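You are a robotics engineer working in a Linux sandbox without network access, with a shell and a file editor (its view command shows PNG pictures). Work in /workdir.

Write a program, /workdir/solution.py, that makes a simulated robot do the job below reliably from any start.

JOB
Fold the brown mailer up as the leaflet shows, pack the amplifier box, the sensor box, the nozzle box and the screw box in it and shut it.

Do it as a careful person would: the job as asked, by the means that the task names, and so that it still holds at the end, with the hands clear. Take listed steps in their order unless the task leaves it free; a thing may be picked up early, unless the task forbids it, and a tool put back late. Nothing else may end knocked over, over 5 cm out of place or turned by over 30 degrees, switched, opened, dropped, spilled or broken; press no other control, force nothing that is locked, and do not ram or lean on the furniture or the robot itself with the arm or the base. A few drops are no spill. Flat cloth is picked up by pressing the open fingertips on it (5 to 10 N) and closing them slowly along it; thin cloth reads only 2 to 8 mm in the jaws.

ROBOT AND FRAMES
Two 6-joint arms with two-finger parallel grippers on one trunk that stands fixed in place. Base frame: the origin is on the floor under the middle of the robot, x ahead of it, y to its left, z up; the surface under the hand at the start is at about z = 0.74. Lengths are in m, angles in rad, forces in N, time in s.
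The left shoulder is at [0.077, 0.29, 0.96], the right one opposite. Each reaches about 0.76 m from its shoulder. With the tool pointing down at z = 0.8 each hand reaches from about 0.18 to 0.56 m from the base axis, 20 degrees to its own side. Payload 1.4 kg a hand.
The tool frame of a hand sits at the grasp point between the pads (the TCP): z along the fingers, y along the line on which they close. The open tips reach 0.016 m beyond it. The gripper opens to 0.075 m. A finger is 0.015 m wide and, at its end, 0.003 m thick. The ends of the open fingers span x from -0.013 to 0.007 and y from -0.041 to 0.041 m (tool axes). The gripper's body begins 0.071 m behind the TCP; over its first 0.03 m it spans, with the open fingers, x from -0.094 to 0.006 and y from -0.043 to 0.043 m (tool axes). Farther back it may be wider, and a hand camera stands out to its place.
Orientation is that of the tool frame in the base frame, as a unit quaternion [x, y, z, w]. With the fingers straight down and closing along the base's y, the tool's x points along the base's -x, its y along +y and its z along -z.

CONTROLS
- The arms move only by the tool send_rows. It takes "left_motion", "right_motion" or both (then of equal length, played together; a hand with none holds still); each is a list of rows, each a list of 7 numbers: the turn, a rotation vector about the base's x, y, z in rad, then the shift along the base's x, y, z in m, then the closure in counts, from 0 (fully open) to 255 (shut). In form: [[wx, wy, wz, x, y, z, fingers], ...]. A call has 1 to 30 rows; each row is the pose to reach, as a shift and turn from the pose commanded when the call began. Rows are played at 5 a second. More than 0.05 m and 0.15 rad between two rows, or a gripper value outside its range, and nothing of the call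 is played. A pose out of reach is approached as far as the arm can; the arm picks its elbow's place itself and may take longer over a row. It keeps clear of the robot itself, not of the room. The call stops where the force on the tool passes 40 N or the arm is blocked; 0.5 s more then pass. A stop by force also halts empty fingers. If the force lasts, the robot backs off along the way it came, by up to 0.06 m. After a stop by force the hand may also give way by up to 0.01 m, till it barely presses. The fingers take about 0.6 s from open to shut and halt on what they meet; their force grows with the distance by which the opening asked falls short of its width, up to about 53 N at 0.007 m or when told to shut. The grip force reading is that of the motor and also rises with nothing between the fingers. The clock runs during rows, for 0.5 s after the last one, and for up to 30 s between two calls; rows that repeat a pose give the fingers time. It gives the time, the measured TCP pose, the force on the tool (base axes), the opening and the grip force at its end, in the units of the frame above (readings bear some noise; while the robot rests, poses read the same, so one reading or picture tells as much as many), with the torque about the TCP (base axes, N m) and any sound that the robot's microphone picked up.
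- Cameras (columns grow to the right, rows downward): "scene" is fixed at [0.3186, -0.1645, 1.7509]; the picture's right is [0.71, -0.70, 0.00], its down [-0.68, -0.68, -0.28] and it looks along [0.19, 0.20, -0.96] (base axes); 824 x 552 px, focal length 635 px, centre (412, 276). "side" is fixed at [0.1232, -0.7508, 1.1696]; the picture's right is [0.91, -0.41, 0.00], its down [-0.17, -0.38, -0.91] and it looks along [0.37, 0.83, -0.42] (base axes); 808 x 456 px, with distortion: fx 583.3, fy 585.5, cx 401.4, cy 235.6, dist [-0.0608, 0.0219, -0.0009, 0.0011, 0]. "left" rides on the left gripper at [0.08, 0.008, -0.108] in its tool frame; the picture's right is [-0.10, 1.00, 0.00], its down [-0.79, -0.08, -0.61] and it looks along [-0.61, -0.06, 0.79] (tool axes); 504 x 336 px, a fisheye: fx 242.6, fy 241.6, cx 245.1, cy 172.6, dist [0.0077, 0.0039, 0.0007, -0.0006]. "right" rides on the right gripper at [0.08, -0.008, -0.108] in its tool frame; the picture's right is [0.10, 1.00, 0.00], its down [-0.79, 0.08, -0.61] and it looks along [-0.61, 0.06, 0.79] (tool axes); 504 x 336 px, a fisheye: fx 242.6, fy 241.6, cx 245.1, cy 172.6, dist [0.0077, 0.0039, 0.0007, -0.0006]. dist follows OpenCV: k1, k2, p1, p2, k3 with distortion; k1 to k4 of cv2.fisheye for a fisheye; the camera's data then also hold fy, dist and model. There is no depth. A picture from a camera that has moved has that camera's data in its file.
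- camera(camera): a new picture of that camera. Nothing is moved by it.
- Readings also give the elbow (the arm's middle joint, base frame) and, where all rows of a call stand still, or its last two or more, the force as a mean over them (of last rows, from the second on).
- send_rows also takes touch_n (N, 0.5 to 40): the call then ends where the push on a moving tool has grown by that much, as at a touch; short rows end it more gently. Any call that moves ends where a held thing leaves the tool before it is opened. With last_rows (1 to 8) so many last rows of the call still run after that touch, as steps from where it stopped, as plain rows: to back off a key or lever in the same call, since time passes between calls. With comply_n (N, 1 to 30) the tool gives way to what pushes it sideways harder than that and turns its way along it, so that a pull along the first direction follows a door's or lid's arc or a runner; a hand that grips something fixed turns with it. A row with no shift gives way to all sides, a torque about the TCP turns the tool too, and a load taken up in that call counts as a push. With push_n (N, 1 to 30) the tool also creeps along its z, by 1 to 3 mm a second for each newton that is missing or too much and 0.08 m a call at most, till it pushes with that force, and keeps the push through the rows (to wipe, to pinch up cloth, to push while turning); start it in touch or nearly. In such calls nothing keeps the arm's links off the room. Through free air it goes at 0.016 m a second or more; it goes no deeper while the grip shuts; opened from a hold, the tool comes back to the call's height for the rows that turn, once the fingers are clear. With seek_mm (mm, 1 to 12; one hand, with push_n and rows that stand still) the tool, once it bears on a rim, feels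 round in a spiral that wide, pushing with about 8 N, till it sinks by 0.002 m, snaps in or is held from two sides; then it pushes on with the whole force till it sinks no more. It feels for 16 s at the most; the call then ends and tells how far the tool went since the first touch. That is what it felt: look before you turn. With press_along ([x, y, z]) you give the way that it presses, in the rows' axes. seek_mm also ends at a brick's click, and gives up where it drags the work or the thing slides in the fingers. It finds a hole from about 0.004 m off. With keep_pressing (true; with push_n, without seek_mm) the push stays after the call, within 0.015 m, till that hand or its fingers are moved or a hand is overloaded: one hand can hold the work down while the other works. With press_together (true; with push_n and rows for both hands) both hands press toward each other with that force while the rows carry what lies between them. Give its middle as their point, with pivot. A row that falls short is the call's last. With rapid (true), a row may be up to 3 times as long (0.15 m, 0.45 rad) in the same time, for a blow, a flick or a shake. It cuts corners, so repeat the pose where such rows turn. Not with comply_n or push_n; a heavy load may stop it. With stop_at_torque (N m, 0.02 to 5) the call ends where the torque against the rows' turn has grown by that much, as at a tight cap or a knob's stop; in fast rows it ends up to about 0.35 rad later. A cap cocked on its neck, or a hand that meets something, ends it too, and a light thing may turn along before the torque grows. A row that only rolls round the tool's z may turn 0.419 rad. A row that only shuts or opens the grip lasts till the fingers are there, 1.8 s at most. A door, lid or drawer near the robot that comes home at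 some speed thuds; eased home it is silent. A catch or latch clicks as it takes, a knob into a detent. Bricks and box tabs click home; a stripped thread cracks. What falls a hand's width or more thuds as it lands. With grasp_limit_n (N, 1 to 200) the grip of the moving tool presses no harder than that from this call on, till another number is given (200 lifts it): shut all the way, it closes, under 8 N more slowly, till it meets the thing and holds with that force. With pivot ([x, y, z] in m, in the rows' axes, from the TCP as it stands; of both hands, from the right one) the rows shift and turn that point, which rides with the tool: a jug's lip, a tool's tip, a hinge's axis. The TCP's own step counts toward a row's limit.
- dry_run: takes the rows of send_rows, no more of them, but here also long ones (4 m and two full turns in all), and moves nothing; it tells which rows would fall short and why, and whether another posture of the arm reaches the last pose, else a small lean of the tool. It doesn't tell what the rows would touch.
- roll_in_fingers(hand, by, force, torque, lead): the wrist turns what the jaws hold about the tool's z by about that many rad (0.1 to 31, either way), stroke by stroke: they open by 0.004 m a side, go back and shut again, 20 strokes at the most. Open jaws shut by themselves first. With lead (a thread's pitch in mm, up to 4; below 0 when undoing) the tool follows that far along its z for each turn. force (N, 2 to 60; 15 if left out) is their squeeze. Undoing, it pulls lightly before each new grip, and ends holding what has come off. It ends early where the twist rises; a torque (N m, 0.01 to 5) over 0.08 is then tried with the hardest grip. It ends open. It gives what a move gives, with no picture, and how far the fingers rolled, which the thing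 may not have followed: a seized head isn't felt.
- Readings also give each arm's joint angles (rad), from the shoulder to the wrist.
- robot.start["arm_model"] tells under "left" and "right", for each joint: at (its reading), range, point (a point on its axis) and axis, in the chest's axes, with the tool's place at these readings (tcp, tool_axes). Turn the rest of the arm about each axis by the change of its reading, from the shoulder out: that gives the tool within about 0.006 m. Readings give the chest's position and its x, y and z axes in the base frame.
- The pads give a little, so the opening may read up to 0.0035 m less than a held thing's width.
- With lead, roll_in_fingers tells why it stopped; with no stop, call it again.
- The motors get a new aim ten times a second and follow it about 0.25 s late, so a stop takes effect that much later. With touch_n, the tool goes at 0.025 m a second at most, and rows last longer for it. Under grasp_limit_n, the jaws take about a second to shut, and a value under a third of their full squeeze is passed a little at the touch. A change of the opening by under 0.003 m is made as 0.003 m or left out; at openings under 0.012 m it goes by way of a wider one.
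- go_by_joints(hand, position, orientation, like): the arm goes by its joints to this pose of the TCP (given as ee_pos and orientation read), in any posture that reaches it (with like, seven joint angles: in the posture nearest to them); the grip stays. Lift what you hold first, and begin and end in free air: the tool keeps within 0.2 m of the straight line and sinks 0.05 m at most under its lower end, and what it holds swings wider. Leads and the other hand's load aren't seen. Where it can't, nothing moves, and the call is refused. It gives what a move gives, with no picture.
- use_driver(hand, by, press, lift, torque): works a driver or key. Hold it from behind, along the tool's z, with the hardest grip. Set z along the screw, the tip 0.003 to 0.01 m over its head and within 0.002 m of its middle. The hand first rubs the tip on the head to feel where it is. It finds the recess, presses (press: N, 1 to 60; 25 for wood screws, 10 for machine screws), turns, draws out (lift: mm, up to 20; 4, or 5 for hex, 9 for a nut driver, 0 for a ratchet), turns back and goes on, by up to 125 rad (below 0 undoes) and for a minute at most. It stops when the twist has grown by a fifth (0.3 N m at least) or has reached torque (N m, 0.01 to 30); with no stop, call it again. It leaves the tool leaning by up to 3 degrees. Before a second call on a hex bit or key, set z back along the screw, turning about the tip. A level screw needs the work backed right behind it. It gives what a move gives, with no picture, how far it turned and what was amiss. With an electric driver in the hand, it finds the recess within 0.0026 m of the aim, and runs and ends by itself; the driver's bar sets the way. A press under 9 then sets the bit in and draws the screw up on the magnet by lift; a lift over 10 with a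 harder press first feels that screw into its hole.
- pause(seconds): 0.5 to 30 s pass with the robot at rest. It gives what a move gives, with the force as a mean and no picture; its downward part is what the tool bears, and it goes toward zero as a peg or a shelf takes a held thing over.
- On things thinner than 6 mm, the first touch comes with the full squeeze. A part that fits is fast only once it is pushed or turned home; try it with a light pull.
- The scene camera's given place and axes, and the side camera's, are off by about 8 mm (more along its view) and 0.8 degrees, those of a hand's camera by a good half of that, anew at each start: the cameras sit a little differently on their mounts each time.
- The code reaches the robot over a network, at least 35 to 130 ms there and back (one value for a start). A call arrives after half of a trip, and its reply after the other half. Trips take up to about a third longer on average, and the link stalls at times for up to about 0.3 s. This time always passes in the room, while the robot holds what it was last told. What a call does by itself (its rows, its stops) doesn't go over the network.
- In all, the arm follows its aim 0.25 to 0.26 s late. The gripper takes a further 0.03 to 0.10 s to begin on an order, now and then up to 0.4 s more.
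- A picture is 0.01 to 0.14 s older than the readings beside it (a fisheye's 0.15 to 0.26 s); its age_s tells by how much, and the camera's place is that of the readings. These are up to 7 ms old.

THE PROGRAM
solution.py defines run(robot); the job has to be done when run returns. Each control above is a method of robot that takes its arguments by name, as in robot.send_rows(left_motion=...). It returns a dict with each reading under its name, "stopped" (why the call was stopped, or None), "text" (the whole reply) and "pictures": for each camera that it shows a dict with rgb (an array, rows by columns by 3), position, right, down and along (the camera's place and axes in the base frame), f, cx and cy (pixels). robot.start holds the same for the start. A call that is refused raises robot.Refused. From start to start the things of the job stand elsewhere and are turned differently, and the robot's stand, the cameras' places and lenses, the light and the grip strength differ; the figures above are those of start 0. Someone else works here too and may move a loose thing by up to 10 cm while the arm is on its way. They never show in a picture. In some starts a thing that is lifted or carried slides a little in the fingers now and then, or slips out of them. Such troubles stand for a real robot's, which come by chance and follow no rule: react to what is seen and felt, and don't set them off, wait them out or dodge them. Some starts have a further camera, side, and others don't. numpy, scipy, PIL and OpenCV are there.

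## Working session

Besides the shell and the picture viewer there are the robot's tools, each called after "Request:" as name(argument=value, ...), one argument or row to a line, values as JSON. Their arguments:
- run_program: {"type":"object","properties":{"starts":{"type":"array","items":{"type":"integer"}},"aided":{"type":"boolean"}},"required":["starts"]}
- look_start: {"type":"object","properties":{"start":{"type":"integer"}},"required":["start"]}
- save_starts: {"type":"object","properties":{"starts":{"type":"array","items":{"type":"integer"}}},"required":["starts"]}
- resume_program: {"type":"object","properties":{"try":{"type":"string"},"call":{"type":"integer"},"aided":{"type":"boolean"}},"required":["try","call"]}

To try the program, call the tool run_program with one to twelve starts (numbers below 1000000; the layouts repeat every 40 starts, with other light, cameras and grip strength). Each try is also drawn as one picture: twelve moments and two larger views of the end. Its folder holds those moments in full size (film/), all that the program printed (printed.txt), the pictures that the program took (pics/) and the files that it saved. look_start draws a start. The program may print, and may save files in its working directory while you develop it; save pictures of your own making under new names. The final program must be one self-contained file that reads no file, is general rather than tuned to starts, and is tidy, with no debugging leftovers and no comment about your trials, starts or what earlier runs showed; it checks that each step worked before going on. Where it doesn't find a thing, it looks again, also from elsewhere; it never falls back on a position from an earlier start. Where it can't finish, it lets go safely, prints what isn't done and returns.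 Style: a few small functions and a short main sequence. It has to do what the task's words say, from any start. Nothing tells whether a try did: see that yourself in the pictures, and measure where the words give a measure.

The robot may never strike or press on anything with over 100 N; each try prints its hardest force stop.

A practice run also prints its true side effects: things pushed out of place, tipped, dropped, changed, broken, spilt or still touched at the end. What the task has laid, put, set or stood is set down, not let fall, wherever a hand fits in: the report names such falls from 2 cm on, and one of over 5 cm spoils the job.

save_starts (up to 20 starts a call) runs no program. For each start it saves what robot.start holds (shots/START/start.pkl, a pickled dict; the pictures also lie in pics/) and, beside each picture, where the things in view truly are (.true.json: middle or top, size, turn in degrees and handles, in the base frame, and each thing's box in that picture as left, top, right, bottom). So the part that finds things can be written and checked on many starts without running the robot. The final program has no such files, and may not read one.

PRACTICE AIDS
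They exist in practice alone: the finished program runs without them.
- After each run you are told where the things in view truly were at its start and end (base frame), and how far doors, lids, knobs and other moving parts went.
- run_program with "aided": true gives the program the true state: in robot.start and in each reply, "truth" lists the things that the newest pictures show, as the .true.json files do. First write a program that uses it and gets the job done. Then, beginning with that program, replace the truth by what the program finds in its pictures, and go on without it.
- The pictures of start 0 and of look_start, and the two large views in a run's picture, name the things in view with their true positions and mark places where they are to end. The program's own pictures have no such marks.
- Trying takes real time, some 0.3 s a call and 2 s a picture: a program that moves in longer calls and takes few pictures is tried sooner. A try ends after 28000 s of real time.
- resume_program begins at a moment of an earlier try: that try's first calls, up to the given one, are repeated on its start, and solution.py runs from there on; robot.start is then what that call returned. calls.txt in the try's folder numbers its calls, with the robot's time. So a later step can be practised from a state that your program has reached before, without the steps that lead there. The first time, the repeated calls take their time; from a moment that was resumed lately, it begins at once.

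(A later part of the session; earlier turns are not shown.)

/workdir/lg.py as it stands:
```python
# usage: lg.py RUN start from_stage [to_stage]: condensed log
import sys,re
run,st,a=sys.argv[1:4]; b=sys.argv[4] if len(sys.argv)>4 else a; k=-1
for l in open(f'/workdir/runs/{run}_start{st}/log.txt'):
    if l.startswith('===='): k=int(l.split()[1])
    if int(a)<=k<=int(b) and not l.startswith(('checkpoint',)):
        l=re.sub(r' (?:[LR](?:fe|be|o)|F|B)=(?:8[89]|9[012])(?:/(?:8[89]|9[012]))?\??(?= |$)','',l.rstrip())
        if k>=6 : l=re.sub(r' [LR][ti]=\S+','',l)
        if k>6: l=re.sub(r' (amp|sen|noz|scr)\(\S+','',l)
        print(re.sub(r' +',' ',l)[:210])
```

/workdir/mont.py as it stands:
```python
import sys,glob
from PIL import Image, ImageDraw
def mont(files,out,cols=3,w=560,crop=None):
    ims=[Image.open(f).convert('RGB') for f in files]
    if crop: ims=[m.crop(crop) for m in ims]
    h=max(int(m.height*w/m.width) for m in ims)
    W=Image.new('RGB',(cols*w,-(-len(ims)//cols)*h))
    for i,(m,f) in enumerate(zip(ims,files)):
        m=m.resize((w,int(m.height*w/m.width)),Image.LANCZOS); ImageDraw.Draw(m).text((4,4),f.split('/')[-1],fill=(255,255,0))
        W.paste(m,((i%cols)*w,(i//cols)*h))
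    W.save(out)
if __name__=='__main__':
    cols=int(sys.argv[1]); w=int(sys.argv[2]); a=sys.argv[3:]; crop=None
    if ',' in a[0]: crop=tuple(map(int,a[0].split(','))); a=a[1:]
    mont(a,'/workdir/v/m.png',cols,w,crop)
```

```bash
cd /workdir; cat src/h_sides.py; python3 lg.py 100 0 5 | grep -v keep | cut -c1-220
```

```text
# ---------------------------------------------------------------- ears and side walls, lid away from the robot

def astride(mailer, side, inward, forward):
    """The attitude of a hand that comes from one side, with its closing line across the side wall."""
    return mailer.place[:3, :3] @ turn([-side * np.radians(inward), 0, 0]) @ attitude(0, forward, 0)


def aside(mailer, T, side, v=230, z=170):
    """A pose moved out to one side of the mailer and up."""
    u = apply(inverse(mailer.place), T[:3, 3])[0]
    return pose(T[:3, :3], apply(mailer.place, [u, side * v * MM, z * MM]))


def hold_floor(hands, mailer, arm, opening):
    """Press on the floor with spread fingers, which also keep the front and back wall from leaning in."""
    T = at(mailer.place, 0, 24 * arm.side, 4, -90 * arm.side, 40, -90 * arm.side)
    hands.travel({arm: [(aside(mailer, T, arm.side), SHUT), above(back_off(T, 60), 70), above(T, 25)]})
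    hands.move({arm: [above(T, 18), opening, *landing(T), 15 * DOWN]}, speed=0.07)


def leave_floor(hands, mailer, arm):
    T = arm.goal
    hands.move({arm: [SLACK, above(T, 8), 0.02, above(back_off(T, 60), 70), aside(mailer, T, arm.side)]}, speed=0.15)


EAR_ARCS = {"front ear": [(-70, 90, 35, 90), (-30, 90, 35, 90), (15, 90, 35, 90), (60, 90, 38, 90), (95, 90, 42, 90),
                          (118, 90, 45, 85), (138, 90, 45, 80)],
            "back ear": [(-72, 0, 58, 90), (-30, 0, 58, 90), (15, 0, 58, 88), (60, 20, 56, 80), (95, 50, 54, 70),
                         (118, 72, 52, 63), (136, 82, 49, 59)]}


def fold_ear(hands, mailer, arm, name):
    side, ear = arm.side, (name, arm.side)
    end = 1 if name == "back ear" else -1
    path = [touch(mailer.bent({ear: angle}), ear, (74 * end, 129 * side),
                  mailer.place[:3, :3] @ attitude(-yaw * side, lean, -toward * side), 2 * (angle > -50))
            for angle, yaw, lean, toward in EAR_ARCS[name]]
    first, last = shifted(path[0][0], along(mailer.place, 0.014 * end, 0.004 * side, 0)), path[3][0]
    hands.move({arm: [(aside(mailer, first, side, 210, 110), SHUT), aside(mailer, first, side, 170, 40), first]}, speed=0.15)
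    hands.move({arm: path}, speed=0.08)
    hands.pause(15)
    hands.move({arm: [(path[-2][0], SLACK), path[-3][0], last]}, speed=0.06)
    hands.move({arm: [aside(mailer, last, side, 150, 45), aside(mailer, last, side, 200, 110)]}, speed=0.15)


def fold_ears(hands, mailer, arm):
    mailer, holder = Mailer(mailer.place, {"front": 82, "back": 82}), hands.other(arm)
    hold_floor(hands, mailer, holder, 0.071)
    for name in EAR_ARCS:
        fold_ear(hands, mailer, arm, name)
    leave_floor(hands, mailer, holder)


def right_walls(hands, mailer, arm):
    """Push the front and the back wall up till their ears stand on the floor."""
    side = arm.side
    for wall, end, yaw, lean in (("front", -1, 90, 40), ("back", 1, 0, 68)):
        R = mailer.place[:3, :3] @ attitude(-yaw * side, lean, -90 * side)
        ready, near, home = (touch(mailer.bent({wall: angle}), wall, (90 * end, 76 * side), R, force)
                             for angle, force in ((45, 0), (75, 0), (94, 4)))
        first = shifted(ready[0], along(mailer.place, 0.005 * end, 0, 0.008))
        hands.move({arm: [(aside(mailer, first, side, 200, 110), SHUT), aside(mailer, first, side, 140, 50), first]}, speed=0.15)
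        hands.move({arm: [near, home, home[0], (first, SLACK)]}, speed=0.05)
        hands.move({arm: [aside(mailer, first, side, 140, 50), aside(mailer, first, side, 200, 110)]}, speed=0.15)


def rolled(mailer, side, outer, bend):
    return mailer.bent({("outer", side): outer, ("top", side): bend / 2, ("inner", side): bend / 2})


def lift_path(mailer, side, top, squeeze):
    shapes = [rolled(mailer, side, a - min(0.3 * a, 8), 2 * min(0.3 * a, 8)) for a in (0, 4, 9, 15, 22, 30, 38, 46) if a <= top]
    return edge_lift(astride(mailer, side, 9, 16), side, shapes, ("inner", side), (-8, side * 214.5),
                     mailer.point("floor", -8, side * 93, 1.5), squeeze, 0.045)


# The three creases' angles, how far from the last one the upper fingertip pushes, the opening,
# the hand's lean inward and forward, and the push.
HOOK = [(2, 0, 0, 66, 0, 52, 5, 0), (2, 0, 0, 40, 0, 54, 5, 0), (6, 0, 0, 18, 0, 56, 8, 0), (20, 3, 6, 18, 0, 58, 10, 2),
        (40, 5, 10, 18, 10, 58, 14, 2.5), (65, 5, 10, 18, 35, 58, 18, 3), (88, 8, 10, 18, 45, 58, 22, 4)]
TUCK = [(90, 25, 12, 18, 45, 56, 24, 8), (90, 50, 12, 18, 45, 48, 26, 8.5), (90, 75, 12, 18, 45, 35, 26, 9),
        (90, 95, 15, 19, 45, 22, 26, 9.5), (90, 92, 45, 24, 42, 8, 30, 5.5)]


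def side_path(mailer, side, rows):
    path, inner = [], ("inner", side)
    for *angles, reach, opening, lean, forward, force in rows:
        shape = mailer.bent(dict(zip((("outer", side), ("top", side), inner), angles)))
        R = astride(mailer, side, lean, forward)
        tip = shape.point(inner, 0, side * (158 + reach))
        path.append((pose(R, tip + R[:, 1] * side * opening * MM / 2), opening * MM, force * shape.normal(inner)))
    return path


def tuck_side(hands, mailer, arm):
    """Roll the side flap over the ears. The other hand keeps the front and back wall out of its way."""
    path = side_path(mailer, arm.side, HOOK + TUCK)
    first = shifted(path[0][0], along(mailer.place, 0, 0.012 * arm.side, 0))
    hands.travel({arm: [(above(first, 40), SHUT), above(first, 12)]})
    hands.move({arm: path[:-2]}, speed=0.07)
    for spread in (0.06, 0.065):
        hands.move({arm: [path[-3], *path[-3:]], hands.other(arm): [spread]}, speed=0.07)
        dbg(hands, 'tucked', (arm.name,))
        if tip_in(mailer, arm)[2] < 48:
            return
    raise Failed("the inner wall does not go in")


def seat_wall(hands, mailer, arm):
    """Pinch the double wall flat, press on it with the palm and loosen the grip, till its tabs click into the floor."""
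    def hand(u, z, forward):
        return pose(astride(mailer, arm.side, 0, forward), apply(mailer.place, MM * np.array([u, 90 * arm.side, z])))

    home, force, clicks = hand(42, 15, 52), 15, hands.clicks
    hands.move({arm: [(hand(18, 32, 40), 0.042, SLACK), hand(42, 28, 52), hand(42, 19, 52)], hands.other(arm): [0.04]}, speed=0.05)
    arm.bearing = PALM
    hands.move({arm: [SHUT, SLACK, SLACK]})
    dbg(hands, 'pinched', (arm.name,))
    for loose in (0.01, 0.0115, 0.01, 0.013, 0.01):
        try:
            hands.move({arm: [SHUT, (home, force * DOWN), home, loose, home, home, home]})
            force += np.clip(36 - np.linalg.norm(arm.force), -4, 8)
        except Stopped:
            force -= 4
        dbg(hands, 'pressed %.0f' % force, (arm.name,))
        if hands.clicks > clicks + 1:
            break
    hands.move({arm: [0.014, (hand(42, 20, 52), SLACK), 0.04, hand(10, 85, 40), aside(mailer, hand(0, 0, 30), arm.side)]})
    arm.bearing = FINGERTIPS


def roll_side(hands, mailer, arm, clicks):
    """Fold one side wall, unless its tabs have been heard since there were so many clicks."""
    if hands.clicks > clicks:
        return
    side, holder, seen, mailer = arm.side, hands.other(arm), mailer.angles, Mailer(mailer.place)
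    hold_floor(hands, mailer, holder, 0.04)
    hands.move({holder: [along(mailer.place, 0, 4 * side, -17)]})
    if seen["outer", side] < 28:
        if seen["inner", -side] < 45:
            right_walls(hands, mailer, arm)
        for top, squeeze in ((38, 9.5), (46, 9)):
            follow(hands, {arm: lift_path(mailer, side, top, squeeze)})
        dbg(hands, 'lifted', (arm.name,))
    tuck_side(hands, mailer, arm)
    seat_wall(hands, mailer, arm)
    leave_floor(hands, mailer, holder)
    check(hands.clicks > clicks, "the tabs have not clicked in")
==== 5 roll_sides t 687 real 850
[280] lifted: Lfe=94 Ro=10 Rt=16 Ri=7 Rbe=85? lid=-25 flap=-3? | ([0.413, -0.003, 0.741], 0.0, 0)
 left tip [-0.4 23.2 3.5] goal [ 1.7 24.5 4. ] F [-0.4 5.5 20.3] w 39.9 g 0.0 rot 0.5
[284] tucked: Lfe=94 Rt=78 Ri=91 B=82 lid=-25? flap=-3? | ([0.413, -0.004, 0.741], 0.0, 0)
 left tip [ 5.5 24.4 3.8] goal [ 1.7 25.5 4. ] F [ 1.6 4.8 20.2] w 59.7 g 0.0 rot 1.2
 right tip [ -6.9 -104.4 27. ] goal [ 3.3 -88.3 40. ] F [-4.6 -2.6 2.4] w 42.3 g 0.6 rot 3.5
[287] pinched: Lfe=94 Rt=68 Ri=112 B=83 lid=-25? flap=-3? | ([0.415, -0.005, 0.741], -1.0, 0)
 left tip [-1. 24. 3.4] goal [-0.7 26.5 4. ] F [ 0.9 3.9 19.8] w 40.6 g 2.9 rot 0.8
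[289] pressed 23: Lfe=94 Rt=68 Ri=110 B=83 lid=-25? flap=-3? | ([0.415, -0.005, 0.741], -1.0, 0)
 left tip [-0.9 24. 3.3] goal [-0.7 26.5 4. ] F [ 1. 4. 20.] w 40.6 g 2.6 rot 0.8
 right tip [ 43.1 -91.2 14.1] goal [ 44.8 -86.2 15. ] F [-1.7 -0.5 18.5] w 10.9 g 6.2 rot 1.2
[291] pressed 31: Lfe=94 Rt=70 Ri=109 B=83 lid=-25? flap=-3? | ([0.415, -0.005, 0.741], -1.0, 0)
 left tip [-0.8 23.9 3.3] goal [-0.7 26.5 4. ] F [ 0.9 4.2 19.9] w 40.5 g 2.0 rot 0.9
 right tip [ 39.8 -93.2 9.8] goal [ 44.8 -86.2 15. ] F [-3.9 -0.4 25.9] w 11.7 g 1.5 rot 1.3
 TXT 292 ['heard: click, click']
[293] pressed 37: Lfe=94 Rt=88 Ri=92 B=84 lid=-25? flap=-3? | ([0.415, -0.005, 0.741], 0.0, 0)
 left tip [-0.3 23.9 3.4] goal [-0.3 26.5 4. ] F [ 0.9 3.9 20.1] w 40.5 g 1.2 rot 0.9
 right tip [ 34.9 -94.9 2. ] goal [ 43.3 -86.9 15. ] F [-1.6 0.7 29.9] w 10.7 g 1.9 rot 1.9
[297] SEE q0.97 [415.6 -8.5] -0.3 err [ 1.6 -3.5] -0.3 lid=-24/-26? Lfe=90/94? Rt=90/90? Ri=90/89?
[306] lifted: Lfe=94? Lt=6 Lo=13 Li=21 Rt=90 Ri=89 lid=-26 flap=-3? | ([0.414, -0.005, 0.741], 0.0, 0)
 right tip [ -0.4 -29.1 0.6] goal [ 1.5 -27.5 4. ] F [-0.5 -3.8 19.3] w 39.9 g 0.1 rot 0.4
[310] tucked: Lt=91 Li=72 Rt=90? Ri=89 B=84 lid=-26? flap=-3? | ([0.414, -0.004, 0.741], 0.0, 0)
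 left tip [-6.6 97.9 28.6] goal [ 2.1 85.3 40. ] F [ 0.5 -1.6 3. ] w 42.5 g 1.4 rot 2.5
 right tip [ 3.6 -29.1 1.1] goal [ 1.5 -28.5 4. ] F [ 0.6 -1.7 18.8] w 58.5 g 0.1 rot 0.8
[313] pinched: Lt=70 Li=110 Rt=90 Ri=89 B=84? lid=-26? flap=-3? | ([0.415, -0.003, 0.741], 0.0, 0)
 right tip [ -0.2 -29.1 0.8] goal [ 0.5 -29.5 4. ] F [ 0.5 -3.4 19.2] w 40.5 g 1.8 rot 0.7
[315] pressed 23: Lt=69 Li=110 Rt=90 Ri=89 lid=-26? flap=-3? | ([0.416, -0.003, 0.741], 0.0, 0)
 left tip [41.1 87.5 17.6] goal [42.1 84.3 15. ] F [-3. 2.9 21.3] w 11.1 g 9.4 rot 1.5
 right tip [ -1. -29. 0.4] goal [ -0.5 -29.5 4. ] F [ 0.7 -3.4 19.1] w 40.5 g 1.4 rot 0.7
[317] pressed 31: Lt=69 Li=109 Rt=90 Ri=89 lid=-26? flap=-3? | ([0.416, -0.003, 0.741], 0.0, 0)
 left tip [37.8 91. 11.2] goal [42.1 84.3 15. ] F [-3.6 2.9 27.7] w 11.7 g 1.4 rot 1.9
 right tip [ -1. -29. 0.3] goal [ -0.5 -29.5 4. ] F [-0.7 -4. 19. ] w 40.5 g 0.5 rot 0.7
 TXT 318 ['heard: click, click']
[319] pressed 34: Lt=91 Li=89 Rt=90 Ri=89 lid=-26? flap=-3? | ([0.416, -0.003, 0.741], 0.0, 0)
 left tip [36.7 94.6 7.6] goal [42.1 84.3 15. ] F [-2.7 1.8 32.5] w 10.7 g 2.1 rot 2.4
 right tip [ -0.9 -29. 0.2] goal [ -0.5 -29.5 4. ] F [-0.3 -3.9 19.1] w 40.3 g 0.5 rot 0.7
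[323] SEE q0.97 [417.5 -5.8] -0.6 err [ 2.5 -2.8] 0.4 lid=-26/-25? Lt=90/90? Rt=90/90? Li=90/89? Ri=90/89?
```

```bash
cd /workdir; for r in 097 098 100; do for d in runs/${r}_start*; do echo $d; grep -aE "^\[[0-9]+\] pressed [0-9]|click" $d/log.txt | sed -E 's/ \| .*//; s/L[fb]e=\S+ //g; s/lid=.*//' | cut -c1-70 | tr '\n' ';'; echo; done; done; cat src/dev.py | head -110
```

```text
runs/097_start6

runs/098_start0

runs/098_start10
  TXT 248 ['heard: click, click'];[249] pressed 23: F=86 Ri=100 Rbe=90 Rt=81 Ro=90 Rfe=90 B=91 ;  TXT 271 ['heard: click, click'];[272] pressed 23: F=89 Lo=90 Lt=81 Li=100 Ri=93 Rbe=90 Rt=86? Ro=90 Rf;
runs/098_start11

runs/098_start12

runs/098_start2
[238] pressed 23: Ri=112 Rfe=90 Rt=69 Ro=90 F=82 Rbe=90 B=91 ;[240] pressed 31: Ri=111 Rfe=90 Rt=69 Ro=90 F=82 Rbe=90 B=91 ;[242] pressed 37: Ri=111 Rfe=90 Rt=69 Ro=90 F=82 Rbe=90 B=91 ;[244] pressed 36: Ri=111 Rfe=90 Rt=69 Ro=90 F=82 Rbe=90 B=91 ;[246] pressed 37: Ri=111 Rfe=90 Rt=69 Ro=90 F=82 Rbe=90 B=91 ;TROUBLE <function roll_side at 0x7fade937d6c0> Failed('the tabs have n;[284] pressed 23: Ri=118 Rfe=90 Rt=62 Ro=90 F=91 Rbe=90 B=88 ;[286] pressed 31: Ri=114 Rfe=90 Rt=66 Ro=90 F=91 Rbe=90 B=88 ;[288] pressed 27: Ri=114 Rfe=90 Rt=66 Ro=90 F=91 Rbe=90 B=88 ;  TXT 289 ['heard: click, click'];[290] pressed 35: Ri=97 Rfe=90 Rt=83 Ro=90 F=90 Rbe=90 B=88 ;[314] pressed 23: Ri=90 Rfe=89 Rt=89 Ro=90 F=90? Rbe=90 Lo=89 Lt=89 Li;[316] pressed 31: Ri=90 Rfe=89 Rt=89 Ro=90 F=90? Rbe=90 Lo=89 Lt=90 Li;[318] pressed 36: Ri=90 Rfe=89 Rt=89 Ro=90 F=90? Rbe=90 Lo=89 Lt=90 Li;[320] pressed 32: Ri=90 Rfe=89 Rt=89? Ro=90 F=90? Rbe=90 Lo=89 Lt=89 L;[322] pressed 28: Ri=90 Rfe=89? Rt=89? Ro=90 F=88 Rbe=90 Lo=89 Lt=85 L;TROUBLE <function roll_side at 0x7fade937d6c0> Failed('the tabs have n;[346] pressed 23: Ri=91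 Rfe=90 Rt=89 Ro=90 F=88? Rbe=89 Lo=90 Lt=74 Li;  TXT 347 ['heard: click, click'];[348] pressed 31: Ri=91 Rfe=90 Rt=89 Ro=90 F=88? Rbe=89 Lo=90 Lt=81 Li;
runs/098_start4
[248] pressed 23: Lo=1 Rfe=90 Rt=68 Ri=112 Ro=90 F=82 Rbe=90 B=91 ;[250] pressed 31: Lo=1 Rfe=90 Rt=69 Ri=111 Ro=90 F=82 Rbe=90 B=91 ;[252] pressed 34: Lo=1 Rfe=90 Rt=72 Ri=108 Ro=90 F=82 Rbe=90 B=91 ;[254] pressed 34: Lo=1 Rfe=90 Rt=73 Ri=107 Ro=90 F=82 Rbe=90 B=91 ;[256] pressed 30: Lo=1? Rfe=90 Rt=74 Ri=106 Ro=90 F=83 Rbe=90 B=91 ;TROUBLE <function roll_side at 0x7f754c8e96c0> Failed('the tabs have n;[279] pressed 23: Rfe=90 Rt=79 Ri=102 Ro=90 F=83 Rbe=90? B=91 ;  TXT 280 ['heard: click, click'];[281] pressed 31: Rfe=90 Rt=84 Ri=96 Ro=90 F=88 Rbe=90? B=91 ;  TXT 302 ['heard: click, click'];[303] pressed 23: Lo=90 Lt=84 Li=97 Rfe=90 Rt=90 Ri=90 Ro=90 F=89 Rbe=;
runs/098_start7
  TXT 221 ['heard: click, click'];[222] pressed 23: ;  TXT 245 ['heard: click, click'];[246] pressed 23: ;
runs/098_start9
  TXT 244 ['heard: click, click'];[245] pressed 23: F=87 Rfe=90 Ro=90 Rt=80 B=91 Ri=100 Rbe=90 ;  TXT 266 ['heard: click, click'];[267] pressed 23: F=88? Rfe=90 Lo=90 Ro=90 Lt=83 Rt=85? Li=97 B=89 Ri=;
runs/100_start0
[289] pressed 23: Rfe=91 F=91 Ro=90 Rt=68 Ri=110 Rbe=91 B=83 ;[291] pressed 31: Rfe=90 F=91 Ro=90 Rt=70 Ri=109 Rbe=90 B=83 ;  TXT 292 ['heard: click, click'];[293] pressed 37: Rfe=90 F=91 Ro=90 Rt=88 Ri=92 Rbe=91 B=84 ;[315] pressed 23: Lt=69 Lo=90 Li=110 Rfe=90 F=91? Ro=90 Rt=90 Ri=89 Rb;[317] pressed 31: Lt=69 Lo=90 Li=109 Rfe=90 F=91? Ro=90 Rt=90 Ri=89 Rb;  TXT 318 ['heard: click, click'];[319] pressed 34: Lt=91 Lo=90 Li=89 Rfe=90 F=91? Ro=90 Rt=90 Ri=89 Rbe;
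runs/100_start12
[298] pressed 23: Rfe=90 Ri=109 Rt=69 Ro=90 F=82 Rbe=91 B=91 ;[300] pressed 31: Rfe=90 Ri=109 Rt=70 Ro=90 F=82 Rbe=90 B=91 ;  TXT 301 ['heard: click, click'];[302] pressed 35: Rfe=89 Ri=94 Rt=87 Ro=90 F=83 Rbe=90 B=88 ;  TXT 323 ['heard: click, click'];[324] pressed 23: Rfe=90 Ri=89 Rt=91? Ro=90 F=86? Rbe=90 B=89 Li=86 Lt;
# ---- dev only
import pickle, base64, zlib
np.set_printoptions(precision=1, suppress=True, linewidth=200)
class Spy:
    def __init__(s, robot, n=0):
        s.r, s.n, s.start, s.Refused, s.T, s.log, s.last = robot, n, robot.start, robot.Refused, {}, [], robot.start
        s.time = 0; s.note(robot.start); s.cams=set(robot.start.get('pictures') or ['side'])|{'scene','left','right'}
    def note(s, r):
        for t in r.get('truth', []): s.T[t['name'].replace('brown mailer ', '')] = dict(t, n=s.n)
    def __getattr__(s, k):
        def f(**a):
            s.n += 1
            r = getattr(s.r, k)(**a); s.note(r)
            if 'left_force' in r: s.last = r
            s.time = r.get('time_s', s.time)
            if r.get('stopped'): print('  STOP', s.n, k, r['stopped'][:75])
            odd = [l for l in r['text'].split('\n') if k != 'camera' and not l.startswith(('left_', 'right_', 'chest', 'time_s', 'left joints', 'right joints', 'stops so far', 'stopped in'))]
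            if odd: print('  TXT', s.n, odd)
            return r
        return f
SHORT = {'front wall':'F','back wall':'B','lid':'lid','tuck flap':'flap'}
for _s in ('left','right'):
    for _a,_b in (('front ear','fe'),('back ear','be'),('outer wall','o'),('wall top','t'),('inner wall','i'),('lid wing','w')): SHORT[_s+' '+_a]=_s[0].upper()+_b
def true_mailer(spy):
    b = spy.T['brown mailer']; return flat(*b['centre'][:2], np.radians(b['yaw'] + 90))
def report(H, label='', M=None, arms=()):
    spy = H.robot; b = spy.T.get('brown mailer')
    s = ' '.join(f"{SHORT[k]}={t['now']:.0f}" + ('' if t['n'] == spy.n else '?') for k, t in spy.T.items() if k in SHORT and abs(t['now']) > .6)
    print(f'[{spy.n}] {label}:', s, '|', b and (b['centre'], b['yaw'] + 90, b['tilt']))
    for a in arms:
        print('     ', a.name, 'tip', apply(inverse(M), a.true_pose()[:3, 3]) / MM, 'goal', apply(inverse(M), a.goal[:3, 3]) / MM, 'F', a.force @ M[:3, :3], 'w %.1f' % (a.width / MM), 'g %.1f' % spy.last[a.name+'_finger_force'], 'rot %.1f' % np.degrees(gap(a.goal, a.true_pose())[1]))
def snap(H, *names):
    k = H.robot.n
    for n in names:
        p = H.picture(n); cv2.imwrite(f's{k:03d}_{n}.jpg', p['rgb'][..., ::-1], [cv2.IMWRITE_JPEG_QUALITY, 95])
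LOG=[]; LOOKS_LOG=[]; say=print
def print(*a):
    LOG.append(' '.join(map(str,a)))
def flush():
    open('log.txt','w').write('\n'.join(LOG)+'\n'); pickle.dump(LOOKS_LOG,open('looks.pkl','wb'))
def save(H, name, **extra):
    if 'eye' in extra: extra['eye']={k:v for k,v in extra['eye'].__dict__.items() if k!='hands'}
    if 'm' in extra: extra['m']=(extra['m'].place,extra['m'].angles)
    d = dict(n=H.robot.n, arms=[a.__dict__ for a in H.both], extra=extra, T=H.robot.T)
    pickle.dump(d, open(f'ck_{name}.pkl', 'wb')); print('checkpoint', name, H.robot.n)
def load(robot):
    d = min((pickle.loads(zlib.decompress(base64.b64decode(c))) for c in CKPT), key=lambda d: sum(
        np.linalg.norm((a['reading']@inverse(TO_TIP))[:3,3]-robot.start[a['name']+'_ee_pos']) for a in d['arms']))
    H = Hands.__new__(Hands); H.robot = Spy(robot, d['n']); H.clicks = 0; H.robot.T = d['T']
    H.both = tuple(Arm.__new__(Arm) for _ in range(2)); H.left, H.right = H.both
    for a, x in zip(H.both, d['arms']): a.push = SLACK; a.lapsed = False; a.lost = True; a.bearing = FINGERTIPS; a.__dict__.update(x); a.limits[ELBOW,0]=LEAST_BEND; a.base=a.base if a.base.ndim==2 else pose(p=a.base)
    X=d['extra']
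    if 'eye' in X: e=Eye.__new__(Eye); e.__dict__.update(X['eye']); e.hands=H; X['eye']=e; X['m']=Mailer(*X['m'])
    return H, X
def trace(H, M, cuts, cams=(), minlen=4):
    """Split the next long moves at these waypoint numbers and report."""
    def move(paths, **k):
        n = max(map(len, paths.values()))
        if n < minlen: return Hands.move(H, paths, **k)
        cs = [0] + [c for c in cuts if c < n] + [n]
        for a, b in zip(cs, cs[1:]):
            r = Hands.move(H, {arm: p[a:b] or [arm.goal] for arm, p in paths.items()}, **k)
            if cams: snap(H, *cams)
            report(H, 'wp%d' % b, M, list(paths))
            if r: return r
    H.move = move
def untrace(H): H.__dict__.pop('move', None)
KEYS = {'F':'front','B':'back','lid':'lid','flap':'flap'}
for _s,_g in (('L',1),('R',-1)):
    for _a,_b in (('fe','front ear'),('be','back ear'),('o','outer'),('t','top'),('i','inner'),('w','wing')): KEYS[_s+_a]=(_b,_g)
def truth(H, *cams):
    snap(H, *(cams or ('scene','side'))); spy=H.robot
    return Mailer(true_mailer(spy), {KEYS[SHORT[k]]: t['now'] for k, t in spy.T.items() if k in SHORT})
def dbg(H,label,cams=('side',)):
    if 'brown mailer' not in H.robot.T: return print(label,[(a.name,(a.true_pose()[:3,3]-a.goal[:3,3])/MM,round(a.width/MM,1),round(H.robot.last[a.name+'_finger_force'])) for a in H.both if a.push.any()])
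    snap(H,*[c if c in H.robot.cams else 'scene' for c in cams]); report(H,label,true_mailer(H.robot),[a for a in H.both if np.linalg.norm(a.push)>0])
def res(H,a,label):
    print('   ',H.robot.n,a.name,label,'miss',(a.true_pose()[:3,3]-a.goal[:3,3])/MM,'dq',np.round(np.degrees(a.goal_joints-a.offset-a.joints),2).tolist(),'lead',np.round(np.degrees(a.lead),1).tolist(),'w %.1f g %.1f'%(a.width/MM,H.robot.last[a.name+'_finger_force']))
NAMES={v:k for k,v in KEYS.items()}
def dbg_look(eye,view,card,place,shapes,share,m,arm):
    H=eye.hands; spy=H.robot
    LOOKS_LOG.append(dict(n=spy.n,place=place,shapes=shapes,joints=[a.joints for a in H.both],got=(m.place,m.angles),T=dict(spy.T),t=spy.time,cam=view.T,arm=arm and arm.name))
    if arm or share<0.9:
        im=view.rgb[...,::-1].copy(); c,_=cv2.findContours(cover(view,m.solids()),cv2.RETR_LIST,cv2.CHAIN_APPROX_NONE); cv2.drawContours(im,c,-1,(0,255,0),1)
        cv2.imwrite(f'l{spy.n:03d}.jpg',np.hstack([im,np.dstack([np.uint8(127+127*card)]*3)]))
    out=f'[{spy.n}] SEE{"-"+arm.name if arm else ""} q{share:.2f} {m.place[:2,3]/MM} {np.degrees(yaw_of(m.place)):.1f}'
    if 'brown mailer' in spy.T:
        t=true_mailer(spy); out+=f' err {(m.place[:2,3]-t[:2,3])/MM} {np.degrees(wrap(yaw_of(m.place)-yaw_of(t))):.1f}'
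    ta={KEYS[SHORT[k]]: t for k, t in spy.T.items() if k in SHORT}
    for k,a in m.angles.items():
        t=ta.get(k)
        if k!='floor' and (abs(a)>8 or (t and abs(t['now'])>8)): out+=f" {NAMES[k]}={a:.0f}"+(f"/{t['now']:.0f}"+'?'*(t['n']<spy.n-4*bool(arm)) if t else '')
    print(out+box_report(H))

def dbg_shots(H,seen,shots,blank,fit):
    spy=H.robot; t=true_mailer(spy) if 'brown mailer' in spy.T else None
    pickle.dump(dict(seen={a.name:v for a,v in seen.items()},arms=[a.__dict__ for a in H.both],blank=blank,fit=fit,true=t),open('cal.pkl','wb'))
    for a in H.both:
        e=np.array([(fit@c@inverse(a.lens))[:3,3]-a.forward(q+a.offset)[:3,3] for q,c in seen[a]])/MM
        print('cal',a.name,len(seen[a]),'/',len(shots[a]),'rms',np.sqrt((e**2).mean(0)),'max %.1f'%np.abs(e).max(),np.degrees(a.offset))
def box_report(H):
    spy=H.robot; out=''
    if 'brown mailer' not in spy.T: return out
    M=true_mailer(spy)
    for k,t in spy.T.items():
        if k.endswith(' box'):
            p=apply(inverse(M),t['centre'])/MM
            if abs(p[0])<70 and abs(p[1])<100: out+=f" {k[:3]}({p[0]:.0f},{p[1]:.0f},{p[2]:.0f},{np.degrees(wrap(np.radians(t['yaw'])-yaw_of(M),np.pi)):.0f},t{t['tilt']})"
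    return out
```

```bash
cd /workdir; python3 lg.py 100 0 8 | cut -c1-200; python3 lg.py 100 12 8 | cut -c1-200
```

```text
==== 8 shut t 1155 real 1583
[430] wrenched: Lw=92 lid=-46 flap=110 Rw=90? | ([0.421, -0.006, 0.741], -1.0, 0)
 left tip [126.4 26.1 185.8] goal [112.1 31.6 144.6] F [0.2 3. 7. ] w 2.0 g 52.9 rot 8.4
 right tip [-53.3 -54.3 41.9] goal [-52.4 -50.4 47. ] F [ 0.1 -1.5 16.2] w 2.4 g 53.0 rot 0.8
[434] pulled: Lw=92 lid=-38 flap=122 Rw=90? | ([0.422, -0.006, 0.741], -1.0, 0)
 left tip [ 50.3 32.3 149.4] goal [ 34.9 28.1 156.1] F [-3.6 2. 3.1] w 72.1 g 0.6 rot 3.6
 right tip [-54.3 -54.2 42. ] goal [-53.4 -50.5 47. ] F [ 1.3 -0.5 15.5] w 2.4 g 53.1 rot 0.7
 keep [-6 0 0] [10. -4.3 20.3]
 keep [-4.2 0. 3.6] [ 13.3 -7.4 -23.5]
 keep [-1.8 0. -0.6] [12.1 -1.6 -5.8]
 keep [ 0. 0. -1.6] [12.3 0.3 -0.5]
 keep [ 0. 0. -1.7] [3.6 0.2 8.9]
 keep [ 0. 0. -0.1] [ 2.1 -0.1 2.7]
 keep [0. 0. 0.3] [ 2.3 -0.6 -5.1]
[442] V: Lw=92 lid=-29 flap=69 Rw=90? | ([0.422, -0.006, 0.741], -1.0, 0)
 left tip [ 11.8 25. 119.6] goal [ 15.6 24.5 123.5] F [ 7.1 -3.2 0.4] w 31.6 g 0.1 rot 1.3
 right tip [-54.4 -54.3 41.9] goal [-53.4 -50.5 47. ] F [ 0.6 -1.4 14.7] w 2.4 g 53.2 rot 0.6
 keep [-3 0 4] [ 9.4 -12.3 -34. ]
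 keep [-2. 0. 0.] [ 11.3 -6.3 -12.1]
 keep [-2. 0. 0.] [ 7.1 -4.9 -1.3]
 keep [-2. 0. 0.] [ 6.8 -3.1 2. ]
 keep [-2. 0. 0.4] [ 4.8 -4.8 -1.4]
 keep [-2. 0. 0.1] [ 6.3 -2. 7.9]
 keep [-2. 0. 1.5] [ 3. -6.6 -4.5]
[452] in: Lw=92 lid=-29 flap=69? Rw=90? | ([0.422, -0.006, 0.741], -1.0, 0)
 left tip [-15. 30.9 67.5] goal [-16.2 24.3 72.7] F [2.1 0.2 2.9] w 34.7 g 0.0 rot 1.2
[454] shut: Lw=91 lid=-30 flap=69? Rw=90? | ([0.393, 0.002, 0.741], 9.0, 0)
 left tip [-16.1 39.3 35.6] goal [-9.1 22. 68.5] F [-1.1 -0.8 2.4] w 60.4 g 0.2 rot 4.8
[461] SEE-left q0.98 [394.3 -1.8] 9.9 err [ 1.3 -3.8] 0.9 lid=-28/-29 flap=0/72 Lw=90/91 Rw=90/90
[466] wrenched: Lw=91 lid=-32 flap=116 Rw=90 | ([0.393, 0.002, 0.741], 9.0, 0)
 left tip [119.9 42.6 147. ] goal [111.2 30.7 144.6] F [-1.5 3.8 5.9] w 0.0 g 40.6 rot 2.6
 right tip [-55. -55.2 42.9] goal [-52.6 -52.8 47. ] F [-1.1 -0.4 14.1] w 2.4 g 52.5 rot 0.9
TROUBLE <function shut_lid at 0x7f3230a7f100> Failed('the card is not between the fingers')
[467] trouble: Lw=91 lid=-32 flap=116 Rw=90 | ([0.393, 0.002, 0.741], 9.0, 0)
 left tip [119.9 42.6 147. ] goal [111.2 30.7 144.6] F [-1.5 3.8 5.9] w 0.0 g 40.6 rot 2.6
 right tip [-55. -55.2 42.9] goal [-52.6 -52.8 47. ] F [-1.1 -0.4 14.1] w 2.4 g 52.5 rot 0.9
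[476] SEE-left q0.99 [395.5 -1.6] 10.6 err [ 1.5 -3.6] 0.6 lid=-22/-23 flap=58/75 Lw=87/91 Rw=90/90
[481] wrenched: Lw=91 lid=-43 flap=106 Rw=90 | ([0.395, 0.002, 0.741], 10.0, 0)
 left tip [112.4 32.1 142.3] goal [110.5 30.6 144.6] F [ 0.8 -3.5 3.7] w 2.0 g 52.8 rot 0.5
 right tip [-54.8 -54.5 42.6] goal [-53.6 -52.2 47. ] F [ 2.1 0.3 14. ] w 2.4 g 52.6 rot 0.6
[485] pulled: Lw=91 lid=15 flap=105 Rw=90 | ([0.394, 0.002, 0.741], 10.0, 0)
 left tip [ 30.5 32.6 139.7] goal [ 35.3 26.6 156.1] F [-7.6 3.4 0.3] w 72.8 g 0.6 rot 2.6
 right tip [-54.2 -54.7 42.6] goal [-52.6 -52.4 47. ] F [ 0.6 -0.8 13. ] w 2.4 g 52.9 rot 0.6
 keep [-6 0 0] [14.1 -8.8 -1. ]
 keep [-3.5 0. -0.2] [13.5 -8.4 -1.1]
 keep [-1. 0. -0.4] [ 9.2 -6. -0.2]
 keep [ 0. 0. -0.4] [ 8.7 -5.8 -0.2]
 keep [ 0. 0. -0.5] [-0.7 -5.5 2.9]
 keep [-0.1 0. 0.1] [-5.9 -5.5 3.2]
 keep [-1.2 0. 0.6] [-5.3 -5.4 1.3]
[493] V: Lw=91 lid=18 flap=132 Rw=90 | ([0.394, 0.002, 0.741], 10.0, 0)
 left tip [ 15.2 28.3 128.9] goal [ 16.1 22.9 123.5] F [0.4 1. 3.4] w 30.6 g 1.8 rot 1.0
 right tip [-54.3 -54.6 42.6] goal [-52.6 -52.4 47. ] F [ 0.2 -0.5 14.8] w 2.4 g 52.8 rot 0.6
 keep [-3 0 4] [ -1.3 -5.9 -11.7]
 keep [-3.2 0. 1.9] [-0.6 -6.6 -9.6]
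 keep [-3.3 0. 0.2] [ 0.6 -5.8 -6.4]
 keep [-3.2 0. 0. ] [ 2.7 -3.3 6.9]
 keep [-2.7 0. 1.2] [ 2.7 -2.9 6.1]
 keep [-2.3 0. 2.3] [ 2.2 -2.9 4. ]
 keep [-2. 0. 3.1] [ 1.5 -3.2 1.5]
 keep [-2. 0. 3.3] [ 0.9 -3.4 -1.3]
 keep [-2. 0. 3.1] [ 0.9 -4. -2.9]
[505] in: Lw=91 lid=72 flap=129 Rw=90 | ([0.402, 0.001, 0.741], 10.0, 0)
 left tip [-23.6 28.9 69.6] goal [-23.5 24.9 72.7] F [ 0. -0.3 5.7] w 35.0 g 3.4 rot 0.9
[507] shut: Lw=91 lid=92 flap=88 Rw=90 | ([0.391, 0.003, 0.741], 13.0, 0)
 left tip [-38.7 30.8 65.5] goal [-37.4 26.2 68.5] F [-5.3 3.1 13.7] w 62.2 g 0.1 rot 1.7
[515] SEE-left q0.99 [388.5 -0.9] 12.4 err [-2.5 -3.9] -0.6 lid=90/92 flap=90/88 Lw=90/91 Rw=90/90
[518] pressed: Lw=91 lid=92 flap=88 Rw=90 | ([0.391, 0.003, 0.741], 13.0, 0)
 left tip [-34.4 2.3 56.2] goal [-33.3 -2.9 61. ] F [-1.4 1.8 15.1] w 0.0 g 37.6 rot 0.9
[525] SEE-left q0.99 [389.2 -0.7] 12.4 err [-1.8 -3.7] -0.6 lid=90/92 flap=90/88 Lw=90/91 Rw=90/90
==== 8 shut t 1116 real 1491
[425] wrenched: Rw=91 Lw=91 lid=-42 flap=104 | ([0.425, -0.009, 0.741], -2.0, 0)
 left tip [112.9 35.2 141.9] goal [111.5 35. 144.6] F [0.3 1.7 6.2] w 2.0 g 57.5 rot 1.3
 right tip [-54.6 -49.6 42.2] goal [-53. -47. 47.] F [ 1.4 -2.5 15.1] w 2.3 g 57.2 rot 0.7
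[429] pulled: Rw=91 Lw=91 lid=20 flap=92 | ([0.425, -0.009, 0.741], -2.0, 0)
 left tip [ 31.3 36.5 145.3] goal [ 35.3 31.5 156.1] F [-10.8 3.6 1. ] w 72.9 g 1.0 rot 2.0
 right tip [-54.7 -49.6 42.1] goal [-53. -47. 47.] F [ 0.6 -1.6 15.7] w 2.3 g 58.1 rot 0.6
 keep [-6 0 0] [ 6.6 -6.8 -7.5]
 keep [-4.8 0. -1.4] [ 5.9 -6.9 -6.4]
 keep [-3.7 0. -2.5] [ 6.1 -8.1 -5. ]
 keep [-2.7 0. -3. ] [ 5.2 -7.7 -3.8]
 keep [-1.7 0. -3. ] [-9.9 -6.1 10.5]
 keep [-3.5 0. -1.1] [-7.2 -7. 6.6]
 keep [-4.8 0. 0.1] [-5.9 -6.3 2.5]
 keep [-5.8 0. 0.5] [-4.3 -6.6 -0.6]
 keep [-6.6 0. 0.4] [ 1.3 -7. -7. ]
 keep [-6.4 0. -0.8] [ 4.3 -7.7 -1.1]
[440] V: Rw=91 Lw=91 lid=23 flap=136 | ([0.425, -0.009, 0.741], -2.0, 0)
 left tip [ 16.6 35.7 119.2] goal [ 16. 28. 123.5] F [-0.7 0.6 4. ] w 32.4 g 2.0 rot 1.5
 right tip [-54.6 -49.6 42.2] goal [-53. -47. 47.] F [ 1.5 -1.8 14.6] w 2.3 g 58.2 rot 0.7
 STOP 442 send_rows stopped in row 4 (left hand): the held thing left the tool; the commanded p
 keep [-3 0 4] [ 1.9 -5.5 -6.8]
 keep [-2.7 0. 2.8] [ 1.9 -5.6 -6.5]
 keep [-2.3 0. 1.6] [ 2. -5.6 -6.1]
 keep [-2. 0. 0.5] [ 2.2 -5.6 -4.9]
 keep [-2. 0. 0.] [ 1. -5. 6.8]
 keep [-2. 0. 1.2] [ 0.8 -4.8 5.3]
 keep [-2. 0. 2.2] [ 0.5 -4.5 6.8]
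 keep [-2. 0. 3.4] [-0.3 -4.7 3. ]
 keep [-2. 0. 3.9] [-2. -4.7 -3.2]
 keep [-2.4 0. 3.4] [-0.5 -4.3 -3.3]
[454] in: Rw=91 Lw=91 lid=71 flap=133 | ([0.428, -0.01, 0.741], -1.0, 0)
 left tip [-19.9 33.3 69.8] goal [-18.3 29. 72.7] F [-0.4 0.6 5.3] w 34.7 g 3.0 rot 1.5
[456] shut: Rw=91 Lw=91 lid=92 flap=88 | ([0.417, -0.008, 0.741], 2.0, 0)
 left tip [-34.4 36.8 64.4] goal [-31.4 32.6 68.5] F [-4.8 1.6 11.7] w 62.6 g 0.1 rot 2.0
[465] SEE-left q0.98 [415.9 -8.7] 1.3 err [-1.1 -0.7] -0.7 lid=90/92 flap=90/88 Lw=90/91 Rw=90/91
[468] pressed: Rw=91 Lw=91 lid=92 flap=88 | ([0.417, -0.008, 0.741], 2.0, 0)
 left tip [-35. 3.7 54.8] goal [-31.1 -0.3 61. ] F [ 3.4 -2.3 14.7] w 0.0 g 44.2 rot 1.3
[475] SEE-left q0.99 [416.6 -8.7] 1.6 err [-0.4 -0.7] -0.4 lid=90/91 flap=90/88 Lw=90/91 Rw=90/91
```

```bash
cd /workdir; ls runs/100_start0 | head -80 | tr '\n' ' '; sed -n 420,436p runs/100_start0/calls.txt | cut -c1-300; grep -an "STOP\|TXT" runs/100_start0/log.txt | cut -c1-250 | tail -20
```

```text
cal.pkl calls.txt ck_0.pkl ck_1.pkl ck_2.pkl ck_3.pkl ck_4.pkl ck_5.pkl ck_6.pkl ck_7.pkl ck_8.pkl ck_9.pkl film film.png l461.jpg l476.jpg l515.jpg l525.jpg log.txt looks.pkl pics printed.txt s149_side.jpg s153_side.jpg s173_side.jpg s176_side.jpg s180_side.jpg s188_side.jpg s191_side.jpg s194_side.jpg s202_side.jpg s209_side.jpg s220_side.jpg s224_side.jpg s279_right.jpg s283_right.jpg s286_right.jpg s288_right.jpg s290_right.jpg s292_right.jpg s305_left.jpg s309_left.jpg s312_left.jpg s314_left.jpg s316_left.jpg s318_left.jpg s343_scene.jpg s401_right.jpg s401_side.jpg s406_side.jpg s415_left.jpg s415_side.jpg s420_side.jpg s429_side.jpg s433_side.jpg s441_side.jpg s451_side.jpg s453_side.jpg s465_side.jpg s466_scene.jpg s480_side.jpg s484_side.jpg s492_side.jpg s504_side.jpg s506_side.jpg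 s517_side.jpg solution.py 420 1143.4 s send_rows
421 1143.6 s camera
422 1147.1 s send_rows
423 1150.9 s send_rows
424 1155.1 s send_rows
425 1155.2 s camera
426 1164.7 s send_rows
427 1168.2 s send_rows
428 1172.2 s send_rows
429 1178.2 s send_rows
430 1178.3 s camera
431 1182.1 s send_rows
432 1183.2 s send_rows
433 1186.9 s send_rows
434 1187.2 s camera
435 1188.4 s send_rows
436 1189.6 s send_rows
117:  TXT 292 ['heard: click, click']
135:  TXT 318 ['heard: click, click']
```

```bash
cd /workdir; python3 mont.py 2 700 200,40,620,400 runs/100_start0/s429_side.jpg runs/100_start0/s433_side.jpg runs/100_start0/s480_side.jpg runs/100_start0/s484_side.jpg; cat sim.py | head -60; cat src/e_model.py
```

```text
from lib import *
from scipy.spatial import ConvexHull
import pickle, itertools
def _box(x,y,z): return np.array(list(itertools.product(x,y,z)),float)
def _cyl(c,r,z): return np.array([(c+r*np.cos(a),r*np.sin(a),k) for a in np.arange(8)*np.pi/4 for k in z])
def solids(opening,side):
    out={}
    secs=[(0,-6,1.5),(-25,-27,5.5),(-52,-50,16),(-60,-68,20),(-72,-94,24),(-87,-94,24)]
    for s in (1,-1):
        for i,(a,b) in enumerate(zip(secs,secs[1:])):
            out[f'f{"+-"[s<0]}{i}']=np.array([(x,s*(opening/MM/2+y),z) for z,x0,t in (a,b) for x in (x0,5) for y in (0,t)])
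    out['body']=_box((-94,6),(-43,43),(-87,-117)); out['wrist']=_cyl(-44,30,(-117,-215))
    out['cam']=_box((66,98),(8*side-14,8*side+14),(-116,-152)); out['rod']=np.r_[_box((-20,),(-5,5),(-145,-158)),_box((70,),(8*side-5,8*side+5),(-126,-138))]
    return out
_c={}
def hulls(opening,side):
    k=(round(opening,4),side)
    if k not in _c: _c[k]={n:(p*MM,ConvexHull(p*MM).equations) for n,p in solids(opening,side).items()}
    return _c[k]
def _grid(poly,step=3):
    poly=np.array(poly,float); lo,hi=poly.min(0),poly.max(0)
    P=[(u,v) for u in np.arange(lo[0],hi[0],step*2) for v in np.arange(lo[1],hi[1],step*2) if within(poly*MM,np.array([u,v])*MM)>0]
    for a,b in zip(poly,np.roll(poly,-1,0)): P+=list(np.linspace(a,b,int(np.linalg.norm(b-a)/step)+2))
    return np.c_[np.array(P),np.full(len(P),1.5)]*MM
GRID={n:_grid(p[3]) for n,p in PANELS.items()}
NAME={v:k for k,v in KEYS.items()}|{'floor':'floor'}
def sd(T,opening,side,P):
    Q=apply(inverse(T),P); best=(9,'')
    for n,(p,e) in hulls(opening,side).items():
        d=(Q@e[:,:3].T+e[:,3]).max(1).min()
        if d<best[0]: best=(d,n)
    return best
def links(arm,q):
    T,ax,pt=arm.chain(q); pt=apply(arm.base,pt); c=pt[4]-.0395*ax[4]
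    return {'motor':(c+.04*ax[4],c+.075*ax[4],.036),'link':(pt[3],pt[4],.036),'fore':(pt[2],pt[3],.04)}
def seg(P,a,b):
    t=np.clip((P-a)@(b-a)/((b-a)@(b-a)),0,1); return np.linalg.norm(P-a-t[:,None]*(b-a),axis=1).min()
def clear(T,opening,side,m,limit=8,extra={}):
    r={}
    for n in PANELS:
        P=apply(m.frame(n),GRID[n]); d,w=min([sd(T,opening,side,P)]+[(seg(P,a,b)-rad,k) for k,(a,b,rad) in extra.items()]); d=d/MM-1.5
        if d<limit: r[NAME[n]]=f'{d:.0f}{w}'
    d,w=min((apply(T,p)[:,2].min()-TABLE,n) for n,(p,e) in hulls(opening,side).items())
    if d/MM<limit: r['table']=f'{d/MM:.0f}{w}'
    return r
def cloud(T,opening,side):
    P=[]
    for p,e in hulls(opening,side).values():
        for a,b in itertools.combinations(p,2): P+=list(np.linspace(a,b,4))
    return apply(T,np.array(P))
def hand_gap(A,a,B,b): return min(sd(A,a,1,cloud(B,b,-1)),sd(B,b,-1,cloud(A,a,1)))[0]/MM
def arms(ck='runs/047_start8/ck_turn.pkl'):
    d=pickle.load(open(ck,'rb')); A=[Arm.__new__(Arm) for _ in range(2)]
    for a,x in zip(A,d['arms']): a.push=SLACK; a.bearing=FINGERTIPS; a.__dict__.update(x)
    return A
def told(arm,T,push=SLACK):
    q,e=arm.solve(T,arm.home if not hasattr(arm,'_q') else arm._q); arm._q=q; arm.goal_joints=q; arm.lead=np.zeros(6)
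    tips,axes,points=arm.chain(q)
    margin=np.degrees(np.minimum(q-arm.offset-arm.limits[:,0],arm.limits[:,1]-q+arm.offset))
    return arm.forward(q+np.cross(axes,tips[:3,3]-points)@push/STIFFNESS),e/MM,margin.min()
# ---------------------------------------------------------------- the mailer's panels

def mirrored(half):
    return half + [(u, -v) for u, v in reversed(half)]


def panel_table():
    """Each panel's parent, a point of its crease, its outward direction and its outline, in mm."""
    panels = {
        "floor": (None, (0, 0), (1, 0), mirrored([(-54, 93.2), (54, 93.2)])),
        "front": ("floor", (-54, 0), (-1, 0), mirrored([(-101.5, 0.1), (-104, 6.5), (-111.7, 9.5), (-111.7, 90), (-54, 90)])),
        "back": ("floor", (54, 0), (1, 0), mirrored([(54, 90), (112, 90)])),
        "lid": ("back", (112, 0), (1, 0), mirrored([(112, 82), (217, 82)])),
        "flap": ("lid", (217, 0), (1, 0), mirrored([(217, 78.5), (250, 78.5), (263.5, 73), (270, 58)]))}
    ear = [(57, 90), (57, 136), (61, 140.5), (94, 140.5), (108, 116), (110, 90)]
    for name, parent, hinge, outline in (
            ("front ear", "front", 90, [(-u, v) for u, v in ear]),
            ("back ear", "back", 90, ear),
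            ("wing", "lid", 82, [(114.5, 82), (117, 94), (122, 104), (131, 114), (143, 123), (159, 132),
                                 (194, 132), (209.5, 84.5), (209.5, 82)]),
            ("outer", "floor", 93.2, [(-55.3, 93.2), (-55.3, 151.3), (55.3, 151.3), (55.3, 93.2)]),
            ("top", "outer", 151.3, [(-51.5, 151.3), (-51.5, 158.1), (51.5, 158.1), (51.5, 151.3)]),
            ("inner", "top", 158.1, [(-51.3, 158.1), (-48.8, 214.5), (48.8, 214.5), (51.3, 158.1)])):
        for side in (1, -1):
            panels[name, side] = (parent if parent in panels else (parent, side), (0, side * hinge), (0, side),
                                  [(u, side * v) for u, v in outline])
    return panels


PANELS = panel_table()
CORNERS = {name: MM * np.array([(u, v, z) for u, v in panel[3] for z in (0, 3)]) for name, panel in PANELS.items()}


@lru_cache(maxsize=1000)
def crease(name, degrees):
    _, point, (du, dv), _ = PANELS[name]
    return about(np.r_[point, 1.5] * MM, [dv, -du, 0], np.radians(degrees))


class Mailer:
    """Where the mailer lies and how far each crease is bent, in degrees."""

    def __init__(self, place, angles=None):
        self.place, self.angles = place, {name: 0.0 for name in PANELS} | (angles or {})

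    def bent(self, angles):
        return Mailer(self.place, self.angles | angles)

    def frame(self, name):
        """What takes a panel's points from where they lie in the flat blank to where they are."""
        parent = PANELS[name][0]
        return self.frame(parent) @ crease(name, self.angles[name]) if parent else self.place

    def solids(self):
        return [apply(self.frame(name), corners) for name, corners in CORNERS.items()]

    def point(self, name, u, v, z=0):
        return apply(self.frame(name), MM * np.array([u, v, z]))

    def outward(self, name):
        return self.frame(name)[:3, :2] @ PANELS[name][2]

    def normal(self, name):
        """The way a panel moves as it is folded."""
        return self.frame(name)[:3, 2]
```

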